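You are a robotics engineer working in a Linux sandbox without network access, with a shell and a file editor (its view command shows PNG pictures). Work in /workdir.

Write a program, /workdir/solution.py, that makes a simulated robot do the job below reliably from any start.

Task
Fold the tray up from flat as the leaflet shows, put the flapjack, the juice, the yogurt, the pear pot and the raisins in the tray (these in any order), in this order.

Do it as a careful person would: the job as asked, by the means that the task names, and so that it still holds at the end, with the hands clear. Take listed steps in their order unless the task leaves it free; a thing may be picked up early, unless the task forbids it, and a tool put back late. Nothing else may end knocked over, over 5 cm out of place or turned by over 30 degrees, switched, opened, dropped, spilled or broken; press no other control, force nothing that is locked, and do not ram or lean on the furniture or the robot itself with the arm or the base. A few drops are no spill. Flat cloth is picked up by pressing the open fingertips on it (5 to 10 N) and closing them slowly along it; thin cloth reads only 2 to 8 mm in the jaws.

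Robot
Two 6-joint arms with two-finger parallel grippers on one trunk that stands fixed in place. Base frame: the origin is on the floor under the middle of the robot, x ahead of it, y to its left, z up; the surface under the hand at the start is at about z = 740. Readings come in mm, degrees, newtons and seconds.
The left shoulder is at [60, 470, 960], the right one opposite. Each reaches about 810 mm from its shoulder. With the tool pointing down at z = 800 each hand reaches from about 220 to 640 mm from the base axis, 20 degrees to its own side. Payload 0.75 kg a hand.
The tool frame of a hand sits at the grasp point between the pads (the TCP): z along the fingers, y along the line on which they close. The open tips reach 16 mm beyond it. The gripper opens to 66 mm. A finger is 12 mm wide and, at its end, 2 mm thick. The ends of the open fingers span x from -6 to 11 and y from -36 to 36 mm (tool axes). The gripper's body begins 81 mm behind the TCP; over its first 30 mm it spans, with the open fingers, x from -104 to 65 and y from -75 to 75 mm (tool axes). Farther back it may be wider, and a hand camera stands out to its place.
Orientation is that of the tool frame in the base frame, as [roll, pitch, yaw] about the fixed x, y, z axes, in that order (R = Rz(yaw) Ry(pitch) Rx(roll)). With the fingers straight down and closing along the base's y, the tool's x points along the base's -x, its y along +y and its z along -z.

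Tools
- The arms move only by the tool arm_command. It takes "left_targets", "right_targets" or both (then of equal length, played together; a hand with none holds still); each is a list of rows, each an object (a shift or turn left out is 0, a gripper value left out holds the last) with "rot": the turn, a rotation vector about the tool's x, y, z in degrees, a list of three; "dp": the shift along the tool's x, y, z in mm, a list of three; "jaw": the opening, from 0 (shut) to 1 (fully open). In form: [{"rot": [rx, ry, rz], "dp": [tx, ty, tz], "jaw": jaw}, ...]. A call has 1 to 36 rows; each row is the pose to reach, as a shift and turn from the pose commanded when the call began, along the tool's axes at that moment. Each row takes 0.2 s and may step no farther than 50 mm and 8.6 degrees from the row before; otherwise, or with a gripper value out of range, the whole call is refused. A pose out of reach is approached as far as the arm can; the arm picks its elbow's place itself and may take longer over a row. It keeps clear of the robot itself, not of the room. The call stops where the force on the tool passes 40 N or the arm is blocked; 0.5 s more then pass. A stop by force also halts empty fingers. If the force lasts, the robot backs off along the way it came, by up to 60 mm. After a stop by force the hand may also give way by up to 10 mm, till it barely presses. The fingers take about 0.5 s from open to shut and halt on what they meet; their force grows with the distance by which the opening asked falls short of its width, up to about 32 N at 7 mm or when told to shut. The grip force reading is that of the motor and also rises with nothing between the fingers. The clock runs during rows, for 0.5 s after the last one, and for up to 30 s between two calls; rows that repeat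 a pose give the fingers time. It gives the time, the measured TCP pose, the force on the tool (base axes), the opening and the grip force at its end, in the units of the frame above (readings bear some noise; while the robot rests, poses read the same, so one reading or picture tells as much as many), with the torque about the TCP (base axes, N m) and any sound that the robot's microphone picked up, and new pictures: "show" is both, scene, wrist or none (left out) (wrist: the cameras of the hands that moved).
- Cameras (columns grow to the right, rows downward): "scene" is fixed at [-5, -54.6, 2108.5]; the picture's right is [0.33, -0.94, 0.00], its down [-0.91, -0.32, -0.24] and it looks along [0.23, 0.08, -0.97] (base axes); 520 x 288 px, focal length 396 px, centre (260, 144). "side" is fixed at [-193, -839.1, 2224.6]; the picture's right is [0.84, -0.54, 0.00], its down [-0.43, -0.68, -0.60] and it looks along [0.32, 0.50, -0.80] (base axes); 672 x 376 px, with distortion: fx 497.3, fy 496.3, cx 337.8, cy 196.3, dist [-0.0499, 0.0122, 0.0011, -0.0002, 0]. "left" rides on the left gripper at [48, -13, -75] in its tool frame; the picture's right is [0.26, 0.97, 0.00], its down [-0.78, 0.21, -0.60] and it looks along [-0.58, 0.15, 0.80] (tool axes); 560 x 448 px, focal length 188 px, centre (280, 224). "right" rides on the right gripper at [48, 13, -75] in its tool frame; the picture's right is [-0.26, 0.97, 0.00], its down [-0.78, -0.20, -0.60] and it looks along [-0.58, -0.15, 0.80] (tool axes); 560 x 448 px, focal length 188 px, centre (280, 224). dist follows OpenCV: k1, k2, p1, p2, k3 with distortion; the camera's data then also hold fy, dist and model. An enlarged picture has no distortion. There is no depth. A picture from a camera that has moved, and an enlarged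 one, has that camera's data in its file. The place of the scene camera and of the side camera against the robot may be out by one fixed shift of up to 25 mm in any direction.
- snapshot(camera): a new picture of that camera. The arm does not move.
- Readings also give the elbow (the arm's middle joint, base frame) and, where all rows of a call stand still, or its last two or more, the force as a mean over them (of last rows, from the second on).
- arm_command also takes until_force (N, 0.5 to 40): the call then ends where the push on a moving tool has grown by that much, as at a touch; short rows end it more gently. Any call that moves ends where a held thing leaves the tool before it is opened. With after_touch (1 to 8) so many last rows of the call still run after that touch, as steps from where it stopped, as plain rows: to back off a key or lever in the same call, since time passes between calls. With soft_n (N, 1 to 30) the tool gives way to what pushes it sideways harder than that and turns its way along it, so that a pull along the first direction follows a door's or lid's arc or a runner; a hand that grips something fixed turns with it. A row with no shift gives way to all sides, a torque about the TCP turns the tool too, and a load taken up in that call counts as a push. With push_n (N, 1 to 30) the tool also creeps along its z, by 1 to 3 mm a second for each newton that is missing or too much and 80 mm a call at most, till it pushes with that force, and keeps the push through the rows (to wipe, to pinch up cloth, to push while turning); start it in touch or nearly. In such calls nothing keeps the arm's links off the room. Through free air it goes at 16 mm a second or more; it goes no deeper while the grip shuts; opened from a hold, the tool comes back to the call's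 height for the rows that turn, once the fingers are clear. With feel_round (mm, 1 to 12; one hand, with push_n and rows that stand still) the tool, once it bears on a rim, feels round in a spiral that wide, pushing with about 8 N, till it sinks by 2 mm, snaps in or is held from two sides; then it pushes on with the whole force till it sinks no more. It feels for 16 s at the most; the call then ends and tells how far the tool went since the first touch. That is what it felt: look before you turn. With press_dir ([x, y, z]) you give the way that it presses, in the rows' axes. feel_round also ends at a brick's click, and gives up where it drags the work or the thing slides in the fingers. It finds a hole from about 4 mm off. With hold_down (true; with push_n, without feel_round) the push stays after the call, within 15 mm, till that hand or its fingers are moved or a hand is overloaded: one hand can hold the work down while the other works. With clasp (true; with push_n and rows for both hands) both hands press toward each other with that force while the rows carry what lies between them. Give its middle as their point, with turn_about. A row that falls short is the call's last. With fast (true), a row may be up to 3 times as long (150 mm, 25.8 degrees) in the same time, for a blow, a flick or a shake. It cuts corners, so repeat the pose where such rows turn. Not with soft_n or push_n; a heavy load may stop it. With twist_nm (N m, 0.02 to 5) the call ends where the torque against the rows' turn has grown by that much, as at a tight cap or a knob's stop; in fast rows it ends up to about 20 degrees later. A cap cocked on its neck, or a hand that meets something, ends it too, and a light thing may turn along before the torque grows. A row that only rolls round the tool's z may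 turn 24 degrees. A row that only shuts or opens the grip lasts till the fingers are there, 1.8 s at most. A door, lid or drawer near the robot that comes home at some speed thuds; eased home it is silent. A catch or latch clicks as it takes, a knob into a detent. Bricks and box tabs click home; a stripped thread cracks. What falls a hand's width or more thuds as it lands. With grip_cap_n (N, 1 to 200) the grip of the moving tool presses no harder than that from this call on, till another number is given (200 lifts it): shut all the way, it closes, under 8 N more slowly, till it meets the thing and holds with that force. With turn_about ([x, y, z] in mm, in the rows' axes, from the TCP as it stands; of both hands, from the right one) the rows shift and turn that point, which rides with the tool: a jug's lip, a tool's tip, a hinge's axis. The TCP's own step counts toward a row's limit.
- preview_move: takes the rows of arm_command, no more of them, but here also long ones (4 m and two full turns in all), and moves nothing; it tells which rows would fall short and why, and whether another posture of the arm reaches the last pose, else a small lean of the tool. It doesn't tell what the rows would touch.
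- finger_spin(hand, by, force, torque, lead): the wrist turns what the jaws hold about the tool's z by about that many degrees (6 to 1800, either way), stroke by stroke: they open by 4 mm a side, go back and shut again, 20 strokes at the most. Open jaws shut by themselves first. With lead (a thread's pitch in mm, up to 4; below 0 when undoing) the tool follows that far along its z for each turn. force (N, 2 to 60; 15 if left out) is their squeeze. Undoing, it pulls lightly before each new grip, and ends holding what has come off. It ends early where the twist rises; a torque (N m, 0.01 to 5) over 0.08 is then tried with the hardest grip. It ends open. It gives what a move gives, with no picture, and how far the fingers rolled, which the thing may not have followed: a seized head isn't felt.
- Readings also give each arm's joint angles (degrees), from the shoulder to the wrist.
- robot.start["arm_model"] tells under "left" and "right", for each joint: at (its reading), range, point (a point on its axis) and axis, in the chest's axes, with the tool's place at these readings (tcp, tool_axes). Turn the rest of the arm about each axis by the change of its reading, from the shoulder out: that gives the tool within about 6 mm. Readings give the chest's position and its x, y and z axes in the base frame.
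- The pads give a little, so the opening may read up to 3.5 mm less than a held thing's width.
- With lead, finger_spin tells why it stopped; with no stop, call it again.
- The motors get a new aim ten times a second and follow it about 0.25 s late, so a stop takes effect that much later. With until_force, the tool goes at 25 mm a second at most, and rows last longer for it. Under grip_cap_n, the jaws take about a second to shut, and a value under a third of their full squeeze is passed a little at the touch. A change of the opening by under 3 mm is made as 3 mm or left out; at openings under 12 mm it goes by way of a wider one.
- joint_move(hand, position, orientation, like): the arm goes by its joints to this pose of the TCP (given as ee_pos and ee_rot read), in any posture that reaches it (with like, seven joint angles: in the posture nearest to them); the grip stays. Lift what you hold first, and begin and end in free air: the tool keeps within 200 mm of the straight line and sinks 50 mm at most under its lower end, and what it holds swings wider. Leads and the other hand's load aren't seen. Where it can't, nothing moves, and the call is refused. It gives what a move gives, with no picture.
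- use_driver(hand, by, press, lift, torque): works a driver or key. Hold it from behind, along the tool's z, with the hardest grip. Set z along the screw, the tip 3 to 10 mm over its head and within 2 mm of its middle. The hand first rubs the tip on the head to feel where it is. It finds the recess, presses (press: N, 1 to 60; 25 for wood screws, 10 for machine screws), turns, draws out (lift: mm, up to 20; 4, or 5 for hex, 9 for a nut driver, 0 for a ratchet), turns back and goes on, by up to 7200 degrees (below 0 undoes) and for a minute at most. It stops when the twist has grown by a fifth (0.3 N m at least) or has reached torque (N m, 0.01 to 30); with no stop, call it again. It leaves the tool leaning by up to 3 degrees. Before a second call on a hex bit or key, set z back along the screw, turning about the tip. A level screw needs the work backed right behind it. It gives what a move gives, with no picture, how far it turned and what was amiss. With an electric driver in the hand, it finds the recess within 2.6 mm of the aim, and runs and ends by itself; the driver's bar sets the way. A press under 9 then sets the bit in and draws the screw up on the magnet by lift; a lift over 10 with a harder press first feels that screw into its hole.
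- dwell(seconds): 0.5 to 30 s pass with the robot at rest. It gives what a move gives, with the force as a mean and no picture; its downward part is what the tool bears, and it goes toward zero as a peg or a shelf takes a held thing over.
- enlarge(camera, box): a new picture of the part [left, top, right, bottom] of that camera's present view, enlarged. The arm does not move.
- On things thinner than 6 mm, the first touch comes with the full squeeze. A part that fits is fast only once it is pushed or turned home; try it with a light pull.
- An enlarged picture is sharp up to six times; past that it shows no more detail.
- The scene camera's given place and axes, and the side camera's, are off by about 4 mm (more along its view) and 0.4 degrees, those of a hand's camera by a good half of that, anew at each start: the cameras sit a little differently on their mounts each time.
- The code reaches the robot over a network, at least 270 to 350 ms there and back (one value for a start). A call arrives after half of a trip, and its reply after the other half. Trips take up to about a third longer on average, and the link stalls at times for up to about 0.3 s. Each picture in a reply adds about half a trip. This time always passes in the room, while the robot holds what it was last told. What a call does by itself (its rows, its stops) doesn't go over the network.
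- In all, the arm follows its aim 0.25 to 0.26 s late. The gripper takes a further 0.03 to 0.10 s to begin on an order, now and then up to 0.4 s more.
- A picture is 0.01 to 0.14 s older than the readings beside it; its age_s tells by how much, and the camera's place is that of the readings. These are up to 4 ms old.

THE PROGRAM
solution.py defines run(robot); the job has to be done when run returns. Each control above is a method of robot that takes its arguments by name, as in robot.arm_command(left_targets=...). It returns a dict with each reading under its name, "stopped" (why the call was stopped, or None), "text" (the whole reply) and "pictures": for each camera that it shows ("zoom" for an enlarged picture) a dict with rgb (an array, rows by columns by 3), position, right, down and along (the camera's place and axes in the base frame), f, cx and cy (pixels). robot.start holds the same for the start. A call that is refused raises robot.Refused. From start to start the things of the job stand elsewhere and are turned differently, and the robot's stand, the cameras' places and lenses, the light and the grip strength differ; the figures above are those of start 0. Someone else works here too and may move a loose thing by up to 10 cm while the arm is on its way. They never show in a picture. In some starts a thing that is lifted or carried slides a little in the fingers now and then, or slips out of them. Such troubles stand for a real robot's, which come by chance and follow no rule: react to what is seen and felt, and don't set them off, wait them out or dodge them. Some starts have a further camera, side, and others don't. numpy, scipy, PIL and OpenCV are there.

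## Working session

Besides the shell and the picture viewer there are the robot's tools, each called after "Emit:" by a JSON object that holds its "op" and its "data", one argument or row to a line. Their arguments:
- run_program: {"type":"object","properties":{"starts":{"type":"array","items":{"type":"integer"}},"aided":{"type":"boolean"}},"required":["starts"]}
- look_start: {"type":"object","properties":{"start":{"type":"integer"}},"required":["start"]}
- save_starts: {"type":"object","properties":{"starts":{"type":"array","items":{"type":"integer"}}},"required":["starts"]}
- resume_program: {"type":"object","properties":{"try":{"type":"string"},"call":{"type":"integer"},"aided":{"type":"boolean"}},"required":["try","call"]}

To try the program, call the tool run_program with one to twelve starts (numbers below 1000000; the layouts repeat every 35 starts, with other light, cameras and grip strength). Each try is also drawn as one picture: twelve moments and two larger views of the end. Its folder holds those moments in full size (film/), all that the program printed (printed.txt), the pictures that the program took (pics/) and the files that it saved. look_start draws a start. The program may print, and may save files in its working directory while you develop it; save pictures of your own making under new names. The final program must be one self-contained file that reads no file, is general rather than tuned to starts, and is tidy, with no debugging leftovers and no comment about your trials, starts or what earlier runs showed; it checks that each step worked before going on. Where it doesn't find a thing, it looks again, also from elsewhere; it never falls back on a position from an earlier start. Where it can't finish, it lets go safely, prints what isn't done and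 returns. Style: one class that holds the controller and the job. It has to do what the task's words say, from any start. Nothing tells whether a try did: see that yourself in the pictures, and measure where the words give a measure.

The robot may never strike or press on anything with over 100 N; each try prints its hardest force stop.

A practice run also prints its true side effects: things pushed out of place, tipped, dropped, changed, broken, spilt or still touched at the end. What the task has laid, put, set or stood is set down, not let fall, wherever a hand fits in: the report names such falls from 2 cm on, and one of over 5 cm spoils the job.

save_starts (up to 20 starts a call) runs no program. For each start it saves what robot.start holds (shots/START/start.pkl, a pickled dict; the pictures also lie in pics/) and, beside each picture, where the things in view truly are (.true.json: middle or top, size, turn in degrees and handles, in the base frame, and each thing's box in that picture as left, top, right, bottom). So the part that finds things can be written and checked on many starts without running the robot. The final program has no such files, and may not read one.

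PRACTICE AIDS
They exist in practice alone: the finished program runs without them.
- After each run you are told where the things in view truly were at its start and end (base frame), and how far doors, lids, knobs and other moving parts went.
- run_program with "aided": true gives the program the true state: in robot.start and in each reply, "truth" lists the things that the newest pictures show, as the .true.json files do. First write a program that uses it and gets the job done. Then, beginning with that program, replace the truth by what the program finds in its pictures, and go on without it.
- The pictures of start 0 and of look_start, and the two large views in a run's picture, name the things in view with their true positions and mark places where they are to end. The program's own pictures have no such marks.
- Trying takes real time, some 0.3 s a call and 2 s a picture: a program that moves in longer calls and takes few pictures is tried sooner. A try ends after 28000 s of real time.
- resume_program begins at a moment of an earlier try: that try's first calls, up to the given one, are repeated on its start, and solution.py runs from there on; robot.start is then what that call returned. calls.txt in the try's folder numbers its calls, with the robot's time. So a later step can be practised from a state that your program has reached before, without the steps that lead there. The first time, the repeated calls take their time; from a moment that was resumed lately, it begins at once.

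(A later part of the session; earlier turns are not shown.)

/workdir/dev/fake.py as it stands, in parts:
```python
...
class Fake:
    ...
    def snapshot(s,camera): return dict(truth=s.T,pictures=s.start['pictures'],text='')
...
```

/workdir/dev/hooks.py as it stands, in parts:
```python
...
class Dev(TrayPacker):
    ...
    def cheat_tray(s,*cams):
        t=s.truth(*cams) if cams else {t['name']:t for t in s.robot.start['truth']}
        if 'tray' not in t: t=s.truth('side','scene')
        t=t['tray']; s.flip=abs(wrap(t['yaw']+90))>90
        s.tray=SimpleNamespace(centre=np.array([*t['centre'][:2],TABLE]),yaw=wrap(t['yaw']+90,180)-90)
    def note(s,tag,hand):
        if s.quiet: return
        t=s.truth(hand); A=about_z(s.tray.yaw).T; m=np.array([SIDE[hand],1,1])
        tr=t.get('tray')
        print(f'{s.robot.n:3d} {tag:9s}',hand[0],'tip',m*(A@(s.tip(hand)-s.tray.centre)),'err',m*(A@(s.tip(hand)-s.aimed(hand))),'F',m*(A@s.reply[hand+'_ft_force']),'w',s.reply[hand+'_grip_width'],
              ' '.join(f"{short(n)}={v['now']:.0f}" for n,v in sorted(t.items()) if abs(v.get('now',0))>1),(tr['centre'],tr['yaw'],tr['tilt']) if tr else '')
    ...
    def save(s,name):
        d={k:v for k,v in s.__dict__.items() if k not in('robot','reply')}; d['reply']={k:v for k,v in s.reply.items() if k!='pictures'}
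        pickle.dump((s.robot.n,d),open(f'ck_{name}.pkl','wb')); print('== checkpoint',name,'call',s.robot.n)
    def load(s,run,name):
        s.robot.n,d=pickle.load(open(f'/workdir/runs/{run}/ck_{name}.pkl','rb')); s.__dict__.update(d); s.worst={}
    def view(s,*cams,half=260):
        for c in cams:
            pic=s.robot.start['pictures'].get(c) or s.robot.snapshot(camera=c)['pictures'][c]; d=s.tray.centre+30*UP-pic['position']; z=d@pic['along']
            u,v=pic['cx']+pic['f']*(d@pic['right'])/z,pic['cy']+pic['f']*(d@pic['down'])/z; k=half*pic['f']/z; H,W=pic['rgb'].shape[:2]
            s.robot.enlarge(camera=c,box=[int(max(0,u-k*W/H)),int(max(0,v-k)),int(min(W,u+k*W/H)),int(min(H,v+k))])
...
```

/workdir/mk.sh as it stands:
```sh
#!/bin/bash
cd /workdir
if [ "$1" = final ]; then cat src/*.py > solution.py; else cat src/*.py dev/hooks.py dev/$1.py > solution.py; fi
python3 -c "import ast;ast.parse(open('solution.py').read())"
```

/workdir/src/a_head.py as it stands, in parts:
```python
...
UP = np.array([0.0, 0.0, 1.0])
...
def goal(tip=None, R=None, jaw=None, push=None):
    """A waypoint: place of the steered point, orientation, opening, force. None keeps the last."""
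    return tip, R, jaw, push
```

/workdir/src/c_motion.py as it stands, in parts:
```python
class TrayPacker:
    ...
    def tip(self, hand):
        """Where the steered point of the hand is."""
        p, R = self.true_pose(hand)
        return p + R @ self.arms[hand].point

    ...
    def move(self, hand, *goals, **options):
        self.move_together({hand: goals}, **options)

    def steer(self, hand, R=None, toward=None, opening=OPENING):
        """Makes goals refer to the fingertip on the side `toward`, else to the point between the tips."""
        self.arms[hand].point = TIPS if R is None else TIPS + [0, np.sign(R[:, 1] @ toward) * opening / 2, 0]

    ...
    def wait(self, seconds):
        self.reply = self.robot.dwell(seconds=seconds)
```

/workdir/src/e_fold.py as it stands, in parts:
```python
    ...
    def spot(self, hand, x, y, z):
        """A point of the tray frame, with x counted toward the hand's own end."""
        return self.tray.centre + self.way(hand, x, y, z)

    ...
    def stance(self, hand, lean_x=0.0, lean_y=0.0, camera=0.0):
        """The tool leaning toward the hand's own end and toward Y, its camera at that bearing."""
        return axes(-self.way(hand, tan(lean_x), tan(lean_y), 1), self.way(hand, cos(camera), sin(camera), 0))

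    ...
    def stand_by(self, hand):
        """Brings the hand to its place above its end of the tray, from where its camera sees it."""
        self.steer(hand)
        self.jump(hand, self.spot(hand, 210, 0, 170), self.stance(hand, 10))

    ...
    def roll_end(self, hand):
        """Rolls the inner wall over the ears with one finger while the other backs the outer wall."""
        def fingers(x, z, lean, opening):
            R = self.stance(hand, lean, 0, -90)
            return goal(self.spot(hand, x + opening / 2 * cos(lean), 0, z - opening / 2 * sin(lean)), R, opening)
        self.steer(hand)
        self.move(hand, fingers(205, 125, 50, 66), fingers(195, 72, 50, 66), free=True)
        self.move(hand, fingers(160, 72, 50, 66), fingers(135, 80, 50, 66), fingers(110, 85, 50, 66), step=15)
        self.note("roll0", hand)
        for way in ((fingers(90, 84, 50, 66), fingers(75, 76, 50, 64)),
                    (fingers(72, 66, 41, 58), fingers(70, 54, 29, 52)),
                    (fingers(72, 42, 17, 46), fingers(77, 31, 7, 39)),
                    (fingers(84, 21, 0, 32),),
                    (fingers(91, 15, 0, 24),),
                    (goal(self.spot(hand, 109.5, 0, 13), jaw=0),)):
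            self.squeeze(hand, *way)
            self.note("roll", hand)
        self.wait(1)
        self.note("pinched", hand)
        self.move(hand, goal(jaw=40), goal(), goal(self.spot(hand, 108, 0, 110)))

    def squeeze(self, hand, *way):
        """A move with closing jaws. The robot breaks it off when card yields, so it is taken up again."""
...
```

Emit:
{"op": "resume_program", "data": {
  "try": "runs/034_start31",
  "call": 134,
  "aided": true
}}

```text
start 31: the program ran to its end; ended at 323 s after 29 calls; force stops 0; side effects: none; picture: runs/035_start31/film.png
truly, at the start (base frame, mm): tray middle [396.0, -55.0, 741.0], turned -91.0 degrees; flapjack middle [475.0, -439.0, 751.0], turned 65.0 degrees; tray inside top [400.0, -55.0, 743.0], turned -91.0 degrees; juice middle [430.0, 334.0, 792.0], turned 59.0 degrees; yogurt middle [352.0, -473.0, 783.0], turned -104.0 degrees; pear pot middle [301.0, -353.0, 764.0], turned -169.0 degrees; raisins middle [366.0, 260.0, 776.0], turned 171.0 degrees; tray left outer wall middle [399.0, 85.0, 741.0], turned to 0.0 degrees (shut 90.0, open 0.0); tray right inner wall middle [392.0, -254.0, 741.0], turned to 0.0 degrees (shut 90.0, open 0.0); tray left front ear middle [297.0, 91.0, 741.0], turned to 0.0 degrees (shut 90.0, open 0.0); tray left wall top middle [399.0, 115.0, 741.0], turned to 0.0 degrees (shut 90.0, open 0.0); tray right wall top middle [392.0, -225.0, 741.0], turned to 0.0 degrees (shut 90.0, open 0.0); tray front wall middle [293.0, -53.0, 741.0], turned to 0.0 degrees (shut 90.0, open 0.0); tray left inner wall middle [400.0, 144.0, 741.0], turned to 0.0 degrees (shut 90.0, open 0.0); tray right outer wall middle [393.0, -195.0, 741.0], turned to 0.0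 degrees (shut 90.0, open 0.0); tray right front ear middle [291.0, -198.0, 741.0], turned to 0.0 degrees (shut 90.0, open 0.0)
truly, at the end (base frame, mm): tray middle [385.0, -47.0, 741.0], turned -91.0 degrees; flapjack middle [475.0, -439.0, 751.0], turned 65.0 degrees; tray inside top [389.0, -47.0, 743.0], turned -91.0 degrees; juice middle [430.0, 334.0, 792.0], turned 59.0 degrees; yogurt middle [352.0, -473.0, 783.0], turned -104.0 degrees; pear pot middle [301.0, -353.0, 764.0], turned -169.0 degrees; raisins middle [366.0, 260.0, 776.0], turned 171.0 degrees; tray left back ear middle [432.0, 68.0, 770.0], turned to 80.1 degrees (shut 90.0, open 0.0); tray left front ear middle [343.0, 69.0, 769.0], turned to 81.5 degrees (shut 90.0, open 0.0); tray back wall middle [464.0, -49.0, 768.0], turned to 85.1 degrees (shut 90.0, open 0.0); tray front wall middle [307.0, -45.0, 768.0], turned to 86.5 degrees (shut 90.0, open 0.0); tray left outer wall middle [388.0, 93.0, 742.0], turned to 0.3 degrees (shut 90.0, open 0.0); tray left wall top middle [389.0, 123.0, 742.0], turned to -0.0 degrees (shut 90.0, open 0.0); tray right wall top middle [382.0, -192.0, 787.0], turned to 57.5 degrees (shut 90.0, open 0.0); tray right inner wall middle [382.0, -167.0, 802.0], turned to 43.3 degrees (shut 90.0, open 0.0); tray left inner wall middle [389.0, 152.0, 742.0], turned to -0.0 degrees (shut 90.0, open 0.0)
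truly, parts that move: tray left outer wall turns from 90 (shut) to 0 (open) degrees: 0 at the start, 0 to 0.3 on the way, 0.3 at the end; tray right inner wall turns from 90 (shut) to 0 (open) degrees: 0 at the start, 0 to 80.3 on the way, 43.3 at the end; tray left front ear turns from 90 (shut) to 0 (open) degrees: 0 at the start, 0 to 81.8 on the way, 81.5 at the end; tray left wall top turns from 90 (shut) to 0 (open) degrees: 0 at the start, 0 to 0 on the way, -0 at the end; tray right wall top turns from 90 (shut) to 0 (open) degrees: 0 at the start, 0 to 99.2 on the way, 57.5 at the end; tray front wall turns from 90 (shut) to 0 (open) degrees: 0 at the start, 0 to 86.5 on the way, 86.5 at the end; tray left inner wall turns from 90 (shut) to 0 (open) degrees: 0 at the start, 0 to 0 on the way, -0 at the end; tray right outer wall turns from 90 (shut) to 0 (open) degrees: 0 at the start, 0 to 91.2 on the way, 52.1 at the end
138 roll0     r tip [131.2   0.5  59. ] err [ 0.   0.5 -0.7] F [ 1.7  0.5 -2. ] w 65.8 bw=80 fw=82 lbe=80 lfe=82 rbe=87 rfe=88 riw=4 row=80 rwt=33 ([386.0, -42.0, 741.0], -91.0, 0)
140 roll      r tip [96.4  1.3 51.7] err [0.8 1.3 0.2] F [ 4.1 -2.   3.7] w 65.8 bw=80 fw=82 lbe=80 lfe=82 rbe=95 rfe=95 riw=9 row=91 rwt=52 ([386.0, -42.0, 741.0], -91.0, 0)
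142 roll      r tip [91.4  2.4 41.9] err [-1.4  2.4  0.5] F [ 3.5 -4.5  4.6] w 52.4 bw=83 fw=83 lbe=80 lfe=82 rbe=97 rfe=97 riw=21 row=91 rwt=72 ([386.0, -42.0, 741.0], -91.0, 0)
144 roll      r tip [94.7  1.2 31. ] err [-1.6  1.2  2.4] F [ 3.3 -3.1  4.8] w 39.4 bw=86 fw=86 lbe=80 lfe=82 rbe=92 rfe=92 riw=25 row=90 rwt=98 ([386.0, -42.0, 741.0], -91.0, 0)
   !! 145 stopped in row 2 (right hand): the held thing left the tool; the commanded pose is now the measured one
147 roll      r tip [98.2  1.8 22.9] err [-1.8  1.8  1.9] F [-4.7  5.   0. ] w 31.5 bw=86 fw=86 lbe=80 lfe=82 rbe=91 rfe=91 riw=44 row=90 rwt=99 ([386.0, -42.0, 741.0], -91.0, 0)
149 roll      r tip [101.5   2.3  19.3] err [-1.5  2.3  4.3] F [-0.9  1.9  8.9] w 23.1 bw=86 fw=86 lbe=80 lfe=82 rbe=90 rfe=90 riw=58 row=90 rwt=99 ([387.0, -41.0, 741.0], -91.0, 0)
151 roll      r tip [103.2   1.1  20.1] err [-6.3  1.1  7.1] F [-4.9  4.2 -1.8] w 18.5 bw=86 fw=86 lbe=80 lfe=82 rbe=90 rfe=90 riw=79 row=89 rwt=86 ([386.0, -40.0, 742.0], -91.0, 0)
153 pinched   r tip [103.6   1.3  20.1] err [-5.9  1.3  7.1] F [-4.8  2.3 -1.6] w 17.7 bw=86 fw=86 lbe=80 lfe=82 rbe=90 rfe=90 riw=80 row=89 rwt=85 ([386.0, -40.0, 742.0], -91.0, 0)
156 done      r tip [210.6  -2.7 156. ] err [0. 0. 0.] F [-2.6  4.   0.3] w 39.6 bw=85 fw=86 lbe=80 lfe=82 riw=43 rwt=58 ([385.0, -47.0, 741.0], -91.0, 0)
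== checkpoint rolled call 156
dict_keys(['tray', 'flapjack', 'tray inside', 'juice', 'yogurt', 'pear pot', 'raisins', 'tray left back ear', 'tray left front ear', 'tray back wall', 'tray front wall', 'tray left outer wall', 'tray left wall top', 'tray right wall top', 'tray right inner wall', 'tray left inner wall'])
```

```bash
cd /workdir && python3 - <<'EOF'
s=open('src/e_fold.py').read()
s=s.replace('''                    (fingers(84, 21, 0, 32),),
                    (fingers(91, 15, 0, 24),),
                    (goal(self.spot(hand, 109.5, 0, 13), jaw=0),)):
            self.squeeze(hand, *way)
            self.note("roll", hand)
        self.wait(1)
        self.note("pinched", hand)
''','''                    (fingers(79, 18, 0, 38), fingers(79, 7, 0, 38)),
                    (fingers(88, 7, 0, 28),),
                    (goal(self.spot(hand, 109.5, 0, 8), jaw=0),)):
            self.squeeze(hand, *way)
            self.note("roll", hand)
        self.wait(1)
        self.note("pinched", hand)
        for a in (6, 12, 0):
            if self.reply[hand + "_grip_width"] < 11: break
            self.squeeze(hand, goal(R=self.stance(hand, a, 0, -90), jaw=0)); self.note("rock", hand)
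''')
open('src/e_fold.py','w').write(s)
EOF
./mk.sh f2
```

```text
(no output)
```

Emit:
{"op": "resume_program", "data": {
  "try": "runs/034_start31",
  "call": 134,
  "aided": true
}}

```text
start 31: the program ran to its end; ended at 324 s after 29 calls; force stops 0; side effects: none; picture: runs/036_start31/film.png
truly, at the start (base frame, mm): tray middle [396.0, -55.0, 741.0], turned -91.0 degrees; flapjack middle [475.0, -439.0, 751.0], turned 65.0 degrees; tray inside top [400.0, -55.0, 743.0], turned -91.0 degrees; juice middle [430.0, 334.0, 792.0], turned 59.0 degrees; yogurt middle [352.0, -473.0, 783.0], turned -104.0 degrees; pear pot middle [301.0, -353.0, 764.0], turned -169.0 degrees; raisins middle [366.0, 260.0, 776.0], turned 171.0 degrees; tray left outer wall middle [399.0, 85.0, 741.0], turned to 0.0 degrees (shut 90.0, open 0.0); tray right inner wall middle [392.0, -254.0, 741.0], turned to 0.0 degrees (shut 90.0, open 0.0); tray left front ear middle [297.0, 91.0, 741.0], turned to 0.0 degrees (shut 90.0, open 0.0); tray left wall top middle [399.0, 115.0, 741.0], turned to 0.0 degrees (shut 90.0, open 0.0); tray right wall top middle [392.0, -225.0, 741.0], turned to 0.0 degrees (shut 90.0, open 0.0); tray front wall middle [293.0, -53.0, 741.0], turned to 0.0 degrees (shut 90.0, open 0.0); tray left inner wall middle [400.0, 144.0, 741.0], turned to 0.0 degrees (shut 90.0, open 0.0); tray right outer wall middle [393.0, -195.0, 741.0], turned to 0.0 degrees (shut 90.0, open 0.0); tray right front ear middle [291.0, -198.0, 741.0], turned to 0.0 degrees (shut 90.0, open 0.0)
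truly, at the end (base frame, mm): tray middle [386.0, -50.0, 741.0], turned -91.0 degrees; flapjack middle [475.0, -439.0, 751.0], turned 65.0 degrees; tray inside top [390.0, -50.0, 743.0], turned -91.0 degrees; juice middle [430.0, 334.0, 792.0], turned 59.0 degrees; yogurt middle [352.0, -473.0, 783.0], turned -104.0 degrees; pear pot middle [301.0, -353.0, 764.0], turned -169.0 degrees; raisins middle [366.0, 260.0, 776.0], turned 171.0 degrees; tray left back ear middle [433.0, 65.0, 770.0], turned to 80.0 degrees (shut 90.0, open 0.0); tray left front ear middle [344.0, 66.0, 769.0], turned to 81.4 degrees (shut 90.0, open 0.0); tray back wall middle [465.0, -51.0, 768.0], turned to 85.1 degrees (shut 90.0, open 0.0); tray front wall middle [308.0, -49.0, 768.0], turned to 86.5 degrees (shut 90.0, open 0.0); tray left outer wall middle [389.0, 90.0, 742.0], turned to 0.8 degrees (shut 90.0, open 0.0); tray left wall top middle [389.0, 120.0, 742.0], turned to 0.0 degrees (shut 90.0, open 0.0); tray right wall top middle [384.0, -195.0, 787.0], turned to 56.9 degrees (shut 90.0, open 0.0); tray right inner wall middle [384.0, -168.0, 794.0], turned to 61.0 degrees (shut 90.0, open 0.0); tray left inner wall middle [390.0, 149.0, 743.0], turned to -0.0 degrees (shut 90.0, open 0.0)
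truly, parts that move: tray left outer wall turns from 90 (shut) to 0 (open) degrees: 0 at the start, 0 to 0.8 on the way, 0.8 at the end; tray right inner wall turns from 90 (shut) to 0 (open) degrees: 0 at the start, 0 to 109.4 on the way, 61 at the end; tray left front ear turns from 90 (shut) to 0 (open) degrees: 0 at the start, 0 to 81.7 on the way, 81.4 at the end; tray left wall top turns from 90 (shut) to 0 (open) degrees: 0 at the start, 0 to 0 on the way, 0 at the end; tray right wall top turns from 90 (shut) to 0 (open) degrees: 0 at the start, 0 to 98.6 on the way, 56.9 at the end; tray front wall turns from 90 (shut) to 0 (open) degrees: 0 at the start, 0 to 86.5 on the way, 86.5 at the end; tray left inner wall turns from 90 (shut) to 0 (open) degrees: 0 at the start, 0 to 0 on the way, -0 at the end; tray right outer wall turns from 90 (shut) to 0 (open) degrees: 0 at the start, 0 to 91.2 on the way, 89.9 at the end
138 roll0     r tip [131.2   0.5  59. ] err [ 0.   0.5 -0.7] F [ 1.7  0.5 -2. ] w 65.8 bw=80 fw=82 lbe=80 lfe=82 rbe=87 rfe=88 riw=4 row=80 rwt=33 ([386.0, -42.0, 741.0], -91.0, 0)
140 roll      r tip [96.4  1.3 51.7] err [0.8 1.3 0.2] F [ 4.1 -2.   3.7] w 65.8 bw=80 fw=82 lbe=80 lfe=82 rbe=95 rfe=95 riw=9 row=91 rwt=52 ([386.0, -42.0, 741.0], -91.0, 0)
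142 roll      r tip [91.4  2.4 41.9] err [-1.4  2.4  0.5] F [ 3.5 -4.5  4.6] w 52.4 bw=83 fw=83 lbe=80 lfe=82 rbe=97 rfe=97 riw=21 row=91 rwt=72 ([386.0, -42.0, 741.0], -91.0, 0)
144 roll      r tip [94.7  1.2 31. ] err [-1.6  1.2  2.4] F [ 3.3 -3.1  4.8] w 39.4 bw=86 fw=86 lbe=80 lfe=82 rbe=92 rfe=92 riw=25 row=90 rwt=98 ([386.0, -42.0, 741.0], -91.0, 0)
   !! 145 stopped in row 4 (right hand): the held thing left the tool; the commanded pose is now the measured one
147 roll      r tip [96.4  0.9  8. ] err [-1.6  0.9  1. ] F [-4.1  5.  -0.9] w 36.8 bw=86 fw=86 lbe=80 lfe=82 rbe=90 rfe=90 riw=49 row=90 rwt=99 ([386.0, -42.0, 741.0], -91.0, 0)
149 roll      r tip [98.7 -0.1  9.3] err [-3.3 -0.1  2.3] F [-4.9  4.1 -3.8] w 27.3 bw=86 fw=86 lbe=80 lfe=82 rbe=90 rfe=90 riw=60 row=89 rwt=98 ([386.0, -39.0, 742.0], -91.0, 0)
151 roll      r tip [105.9   0.9  12. ] err [-3.6  0.9  4. ] F [-5.1  4.  -3.7] w 8.6 bw=86 fw=86 lbe=80 lfe=82 rbe=90 rfe=90 riw=109 row=90 rwt=71 ([387.0, -38.0, 742.0], -91.0, 0)
153 pinched   r tip [105.9   0.9  12. ] err [-3.6  0.9  4. ] F [-2.9  2.5 -3.3] w 8.3 bw=86 fw=86 lbe=80 lfe=82 rbe=90 rfe=90 riw=109 row=90 rwt=71 ([387.0, -38.0, 742.0], -91.0, 0)
156 done      r tip [210.5  -2.8 155.7] err [0. 0. 0.] F [-2.6  4.2 -1. ] w 40.3 bw=85 fw=86 lbe=80 lfe=81 riw=61 rwt=57 ([386.0, -50.0, 741.0], -91.0, 0)
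== checkpoint rolled call 156
dict_keys(['tray', 'flapjack', 'tray inside', 'juice', 'yogurt', 'pear pot', 'raisins', 'tray left back ear', 'tray left front ear', 'tray back wall', 'tray front wall', 'tray left outer wall', 'tray left wall top', 'tray right wall top', 'tray right inner wall', 'tray left inner wall'])
```

```bash
cd /workdir && python3 - <<'EOF'
s=open('src/e_fold.py').read()
s=s.replace('''        for a in (6, 12, 0):
            if self.reply[hand + "_grip_width"] < 11: break
            self.squeeze(hand, goal(R=self.stance(hand, a, 0, -90), jaw=0)); self.note("rock", hand)
''','''        self.save("pinched")
        self.move(hand, goal(self.tip(hand), push=-12 * UP), goal()); self.note("down12", hand)
        self.move(hand, goal(), goal(), goal(), grip_cap_n=12); self.note("cap12", hand)
        self.move(hand, goal(push=-20 * UP), goal(), goal()); self.note("down20", hand)
        self.move(hand, goal(push=-5 * UP), goal(), goal(), grip_cap_n=5); self.note("cap5", hand)
        self.move(hand, goal(push=0 * UP), grip_cap_n=200)
''')
open('src/e_fold.py','w').write(s)
EOF
./mk.sh f2
```

```text
(no output)
```

Emit:
{"op": "resume_program", "data": {
  "try": "runs/034_start31",
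  "call": 134,
  "aided": true
}}

```text
start 31: the program ran to its end; ended at 333 s after 38 calls; force stops 0; side effects: none; picture: runs/037_start31/film.png
truly, at the start (base frame, mm): tray middle [396.0, -55.0, 741.0], turned -91.0 degrees; flapjack middle [475.0, -439.0, 751.0], turned 65.0 degrees; tray inside top [400.0, -55.0, 743.0], turned -91.0 degrees; juice middle [430.0, 334.0, 792.0], turned 59.0 degrees; yogurt middle [352.0, -473.0, 783.0], turned -104.0 degrees; pear pot middle [301.0, -353.0, 764.0], turned -169.0 degrees; raisins middle [366.0, 260.0, 776.0], turned 171.0 degrees; tray left outer wall middle [399.0, 85.0, 741.0], turned to 0.0 degrees (shut 90.0, open 0.0); tray right inner wall middle [392.0, -254.0, 741.0], turned to 0.0 degrees (shut 90.0, open 0.0); tray left front ear middle [297.0, 91.0, 741.0], turned to 0.0 degrees (shut 90.0, open 0.0); tray left wall top middle [399.0, 115.0, 741.0], turned to 0.0 degrees (shut 90.0, open 0.0); tray right wall top middle [392.0, -225.0, 741.0], turned to 0.0 degrees (shut 90.0, open 0.0); tray front wall middle [293.0, -53.0, 741.0], turned to 0.0 degrees (shut 90.0, open 0.0); tray left inner wall middle [400.0, 144.0, 741.0], turned to 0.0 degrees (shut 90.0, open 0.0); tray right outer wall middle [393.0, -195.0, 741.0], turned to 0.0 degrees (shut 90.0, open 0.0); tray right front ear middle [291.0, -198.0, 741.0], turned to 0.0 degrees (shut 90.0, open 0.0)
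truly, at the end (base frame, mm): tray middle [384.0, -39.0, 741.0], turned -90.0 degrees; flapjack middle [475.0, -439.0, 751.0], turned 65.0 degrees; tray inside top [388.0, -39.0, 743.0], turned -90.0 degrees; juice middle [430.0, 334.0, 792.0], turned 59.0 degrees; yogurt middle [352.0, -473.0, 783.0], turned -104.0 degrees; pear pot middle [301.0, -353.0, 764.0], turned -169.0 degrees; raisins middle [366.0, 260.0, 776.0], turned 171.0 degrees; tray back wall middle [463.0, -40.0, 768.0], turned to 86.3 degrees (shut 90.0, open 0.0); tray left back ear middle [430.0, 76.0, 769.0], turned to 80.2 degrees (shut 90.0, open 0.0); tray front wall middle [306.0, -39.0, 768.0], turned to 86.4 degrees (shut 90.0, open 0.0); tray left front ear middle [341.0, 76.0, 769.0], turned to 81.5 degrees (shut 90.0, open 0.0); tray left outer wall middle [386.0, 101.0, 742.0], turned to 0.8 degrees (shut 90.0, open 0.0); tray left wall top middle [386.0, 131.0, 742.0], turned to -0.0 degrees (shut 90.0, open 0.0); tray right inner wall middle [384.0, -145.0, 771.0], turned to 108.7 degrees (shut 90.0, open 0.0); tray right outer wall middle [384.0, -153.0, 768.0], turned to 89.8 degrees (shut 90.0, open 0.0); tray right wall top middle [384.0, -149.0, 796.0], turned to 69.8 degrees (shut 90.0, open 0.0)
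truly, parts that move: tray left outer wall turns from 90 (shut) to 0 (open) degrees: 0 at the start, 0 to 0.8 on the way, 0.8 at the end; tray right inner wall turns from 90 (shut) to 0 (open) degrees: 0 at the start, 0 to 109.6 on the way, 108.7 at the end; tray left front ear turns from 90 (shut) to 0 (open) degrees: 0 at the start, 0 to 81.7 on the way, 81.5 at the end; tray left wall top turns from 90 (shut) to 0 (open) degrees: 0 at the start, 0 to 0 on the way, -0 at the end; tray right wall top turns from 90 (shut) to 0 (open) degrees: 0 at the start, 0 to 98.8 on the way, 69.8 at the end; tray front wall turns from 90 (shut) to 0 (open) degrees: 0 at the start, 0 to 86.4 on the way, 86.4 at the end; tray left inner wall turns from 90 (shut) to 0 (open) degrees: 0 at the start, 0 to 0 on the way, 0 at the end; tray right outer wall turns from 90 (shut) to 0 (open) degrees: 0 at the start, 0 to 91.2 on the way, 89.8 at the end
rfe=95 riw=9 row=91 rwt=53 ([386.0, -42.0, 741.0], -91.0, 0)
142 roll      r tip [91.6  2.1 42.1] err [-1.2  2.1  0.7] F [ 3.4 -3.   5.6] w 52.5 bw=82 fw=82 lbe=80 lfe=82 rbe=97 rfe=97 riw=22 row=91 rwt=71 ([386.0, -42.0, 741.0], -91.0, 0)
144 roll      r tip [94.7  1.  30.8] err [-1.6  1.   2.2] F [ 4.  -2.7  4.4] w 38.4 bw=86 fw=86 lbe=80 lfe=82 rbe=93 rfe=93 riw=33 row=91 rwt=93 ([386.0, -42.0, 741.0], -91.0, 0)
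146 roll      r tip [95.5  2.6 10.2] err [-2.5  2.6  3.2] F [ 2.2 -0.6  5.1] w 38.4 bw=86 fw=86 lbe=80 lfe=82 rbe=92 rfe=92 riw=47 row=90 rwt=99 ([386.0, -42.0, 741.0], -91.0, 0)
   !! 147 stopped in row 1 (right hand): the held thing left the tool; the commanded pose is now the measured one
149 roll      r tip [100.7   1.1   8.7] err [-1.3  1.1  1.7] F [ 1.1  1.6 -4.1] w 27.0 bw=86 fw=86 lbe=80 lfe=82 rbe=90 rfe=90 riw=60 row=90 rwt=98 ([386.0, -41.0, 742.0], -91.0, 0)
151 roll      r tip [106.4   1.3  11.2] err [-3.1  1.3  3.2] F [-4.2  2.8 -3.2] w 8.6 bw=86 fw=86 lbe=80 lfe=82 rbe=90 rfe=90 riw=110 row=90 rwt=70 ([386.0, -39.0, 742.0], -91.0, 0)
153 pinched   r tip [106.4   1.3  11.2] err [-3.1  1.3  3.2] F [-2.3  1.7 -3.6] w 8.5 bw=86 fw=86 lbe=80 lfe=82 rbe=90 rfe=90 riw=110 row=90 rwt=71 ([386.0, -39.0, 742.0], -91.0, 0)
== checkpoint pinched call 153
155 down12    r tip [108.   -0.7  10.3] err [ 1.6 -2.  -0.9] F [ 4.4 -3.1  5.5] w 8.5 bw=86 fw=86 lbe=80 lfe=82 rbe=90 rfe=90 riw=109 row=90 rwt=72 ([383.0, -40.0, 741.0], -91.0, 0)
157 cap12     r tip [108.   -0.7  10.3] err [ 1.6 -2.  -0.9] F [ 4.7 -3.3  4.8] w 8.5 bw=86 fw=86 lbe=80 lfe=82 rbe=90 rfe=90 riw=109 row=90 rwt=72 ([383.0, -40.0, 741.0], -91.0, 0)
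159 down20    r tip [108.2  -0.7  10.1] err [ 1.7 -2.  -1.1] F [-3.7  5.  13.1] w 8.5 bw=86 fw=86 lbe=80 lfe=82 rbe=90 rfe=90 riw=108 row=90 rwt=72 ([383.0, -40.0, 742.0], -91.0, 0)
161 cap5      r tip [107.4  -0.1  11.9] err [ 1.  -1.4  0.7] F [ 3.3 -2.3 -4. ] w 8.5 bw=86 fw=86 lbe=80 lfe=82 rbe=90 rfe=90 riw=108 row=90 rwt=72 ([383.0, -39.0, 742.0], -91.0, 0)
165 done      r tip [210.7  -2.5 155.9] err [0. 0. 0.] F [-1.9  3.9 -0.9] w 40.4 bw=86 fw=86 lbe=80 lfe=82 riw=109 row=90 rwt=70 ([384.0, -39.0, 741.0], -90.0, 0)
== checkpoint rolled call 165
dict_keys(['tray', 'flapjack', 'tray inside', 'juice', 'yogurt', 'pear pot', 'raisins', 'tray back wall', 'tray left back ear', 'tray front wall', 'tray left front ear', 'tray left outer wall', 'tray left wall top', 'tray right inner wall', 'tray right outer wall', 'tray right wall top'])
```

```bash
cd /workdir && cat > dev/f3.py <<'EOF'
def exp(j):
    j.load('037_start31','rolled'); h='right'
    j.cheat_tray(h); j.robot.snapshot(camera='right'); j.view('side',half=170)
    j.steer(h); j.move(h,goal(j.spot(h,109,0,100),j.stance(h),66),goal(j.spot(h,109,0,68)),free=True)
    j.move(h,goal(j.spot(h,109,0,59)),step=3); j.note('touch',h)
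    for f in (6,12,18,24,30):
        j.move(h,goal(push=-f*UP),goal()); j.note('press%d'%f,h)
        if j.known['tray right wall top']['now']>86: break
    print(j.reply['text'])
    j.move(h,goal(push=0*UP),goal(j.spot(h,109,0,100))); j.stand_by(h); j.note('done',h); j.view('side',half=170); j.save('pressed')
EOF
./mk.sh f3
```

```text
(no output)
```

Emit:
{"op": "resume_program", "data": {
  "try": "runs/037_start31",
  "call": 165,
  "aided": true
}}

```text
start 31: the program ran to its end; ended at 351 s after 22 calls; force stops 0; side effects: none; picture: runs/038_start31/film.png
truly, at the start (base frame, mm): tray middle [396.0, -55.0, 741.0], turned -91.0 degrees; flapjack middle [475.0, -439.0, 751.0], turned 65.0 degrees; tray inside top [400.0, -55.0, 743.0], turned -91.0 degrees; juice middle [430.0, 334.0, 792.0], turned 59.0 degrees; yogurt middle [352.0, -473.0, 783.0], turned -104.0 degrees; pear pot middle [301.0, -353.0, 764.0], turned -169.0 degrees; raisins middle [366.0, 260.0, 776.0], turned 171.0 degrees; tray left outer wall middle [399.0, 85.0, 741.0], turned to 0.0 degrees (shut 90.0, open 0.0); tray right inner wall middle [392.0, -254.0, 741.0], turned to 0.0 degrees (shut 90.0, open 0.0); tray left front ear middle [297.0, 91.0, 741.0], turned to 0.0 degrees (shut 90.0, open 0.0); tray left wall top middle [399.0, 115.0, 741.0], turned to 0.0 degrees (shut 90.0, open 0.0); tray right wall top middle [392.0, -225.0, 741.0], turned to 0.0 degrees (shut 90.0, open 0.0); tray front wall middle [293.0, -53.0, 741.0], turned to 0.0 degrees (shut 90.0, open 0.0); tray left inner wall middle [400.0, 144.0, 741.0], turned to 0.0 degrees (shut 90.0, open 0.0); tray right outer wall middle [393.0, -195.0, 741.0], turned to 0.0 degrees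 (shut 90.0, open 0.0); tray right front ear middle [291.0, -198.0, 741.0], turned to 0.0 degrees (shut 90.0, open 0.0)
truly, at the end (base frame, mm): tray middle [384.0, -40.0, 741.0], turned -90.0 degrees; flapjack middle [475.0, -439.0, 751.0], turned 65.0 degrees; tray inside top [388.0, -40.0, 743.0], turned -90.0 degrees; juice middle [430.0, 334.0, 792.0], turned 59.0 degrees; yogurt middle [352.0, -473.0, 783.0], turned -104.0 degrees; pear pot middle [301.0, -353.0, 764.0], turned -169.0 degrees; raisins middle [366.0, 260.0, 776.0], turned 171.0 degrees; tray back wall middle [463.0, -41.0, 768.0], turned to 86.2 degrees (shut 90.0, open 0.0); tray left back ear middle [429.0, 75.0, 769.0], turned to 80.2 degrees (shut 90.0, open 0.0); tray front wall middle [306.0, -40.0, 768.0], turned to 86.4 degrees (shut 90.0, open 0.0); tray left front ear middle [341.0, 75.0, 769.0], turned to 81.5 degrees (shut 90.0, open 0.0); tray left outer wall middle [385.0, 100.0, 742.0], turned to 0.7 degrees (shut 90.0, open 0.0); tray left wall top middle [386.0, 130.0, 742.0], turned to -0.0 degrees (shut 90.0, open 0.0); tray right inner wall middle [384.0, -146.0, 771.0], turned to 107.9 degrees (shut 90.0, open 0.0); tray right outer wall middle [384.0, -153.0, 768.0], turned to 89.7 degrees (shut 90.0, open 0.0); tray right wall top middle [384.0, -150.0, 796.0], turned to 69.9 degrees (shut 90.0, open 0.0)
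truly, parts that move: tray left outer wall turns from 90 (shut) to 0 (open) degrees: 0 at the start, 0 to 0.8 on the way, 0.7 at the end; tray right inner wall turns from 90 (shut) to 0 (open) degrees: 0 at the start, 0 to 109.6 on the way, 107.9 at the end; tray left front ear turns from 90 (shut) to 0 (open) degrees: 0 at the start, 0 to 81.7 on the way, 81.5 at the end; tray left wall top turns from 90 (shut) to 0 (open) degrees: 0 at the start, 0 to 0 on the way, -0 at the end; tray right wall top turns from 90 (shut) to 0 (open) degrees: 0 at the start, 0 to 98.8 on the way, 69.9 at the end; tray front wall turns from 90 (shut) to 0 (open) degrees: 0 at the start, 0 to 86.4 on the way, 86.4 at the end; tray left inner wall turns from 90 (shut) to 0 (open) degrees: 0 at the start, 0 to 0 on the way, 0 at the end; tray right outer wall turns from 90 (shut) to 0 (open) degrees: 0 at the start, 0 to 91.2 on the way, 89.7 at the end
172 touch     r tip [109.3  -0.6  57.5] err [ 0.3 -0.6 -1.5] F [-0.2  0.7  3.4] w 66.0 bw=86 fw=86 lbe=80 lfe=82 rbe=90 rfe=90 riw=109 row=90 rwt=70 ([384.0, -39.0, 741.0], -90.0, 0)
174 press6    r tip [109.2  -0.6  57.3] err [ 0.2 -0.6 -1.7] F [-1.5  0.9 12.8] w 66.0 bw=86 fw=86 lbe=80 lfe=82 rbe=90 rfe=90 riw=108 row=90 rwt=70 ([384.0, -39.0, 741.0], -90.0, 0)
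176 press12   r tip [109.3  -0.6  57.3] err [ 0.3 -0.6 -1.7] F [-1.5  1.2 16. ] w 66.0 bw=86 fw=86 lbe=80 lfe=82 rbe=90 rfe=90 riw=108 row=90 rwt=70 ([384.0, -39.0, 741.0], -90.0, 0)
178 press18   r tip [109.4  -0.6  57.2] err [ 0.4 -0.6 -1.8] F [-2.6  2.9 21.3] w 66.0 bw=86 fw=86 lbe=80 lfe=82 rbe=90 rfe=90 riw=108 row=90 rwt=70 ([384.0, -39.0, 742.0], -90.0, 0)
180 press24   r tip [109.6  -0.5  57.1] err [ 0.6 -0.5 -1.9] F [-3.5  3.2 27.7] w 66.0 bw=86 fw=86 lbe=80 lfe=82 rbe=90 rfe=90 riw=108 row=90 rwt=70 ([384.0, -39.0, 742.0], -90.0, 0)
182 press30   r tip [109.9  -0.3  57. ] err [ 0.9 -0.3 -2. ] F [-5.2  4.5 36. ] w 66.0 bw=86 fw=86 lbe=80 lfe=82 rbe=90 rfe=90 riw=108 row=90 rwt=70 ([384.0, -39.0, 742.0], -90.0, 0)
t: 345.2
left_ee_pos: [392.5, -2.7, 762.6]
left_ee_rot: [179.2, -26.0, -88.0]
left_ft_force: [0.2, -0.2, 0.8]
left_wrist_torque: [-0.03, 0.06, -0.03]
left_grip_width: 23.7
left_finger_force: 0.0
left_joint angles: [49.2, 48.3, 0.0, 77.0, 27.8, 37.8, 121.3]
left_elbow: [231.9, 270.0, 1115.0]
right_ee_pos: [382.3, -145.0, 814.6]
right_ee_rot: [179.7, 2.3, -89.7]
right_ft_force: [4.5, 5.2, 36.0]
right_wrist_torque: [0.13, 0.51, 0.03]
right_grip_width: 66.0
right_finger_force: 0.0
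right_joint angles: [44.4, 31.3, 0.0, 93.5, 2.3, 53.9, -47.2]
right_elbow: [207.9, -325.0, 1185.0]
right joints allow a turn about the tool's z of: [220.0, -120.0]
chest position: [-0.2, 0.2, 960.0]
chest axes: [[1.0, 0.0, 0.0004], [0.0, 1.0, -0.0003], [-0.0004, 0.0003, 1.0]]
185 done      r tip [210.4  -1.9 155.8] err [0. 0. 0.] F [-2.6  4.1 -0.8] w 66.0 bw=86 fw=86 lbe=80 lfe=82 riw=108 row=90 rwt=70 ([384.0, -40.0, 741.0], -90.0, 0)
== checkpoint pressed call 187
```

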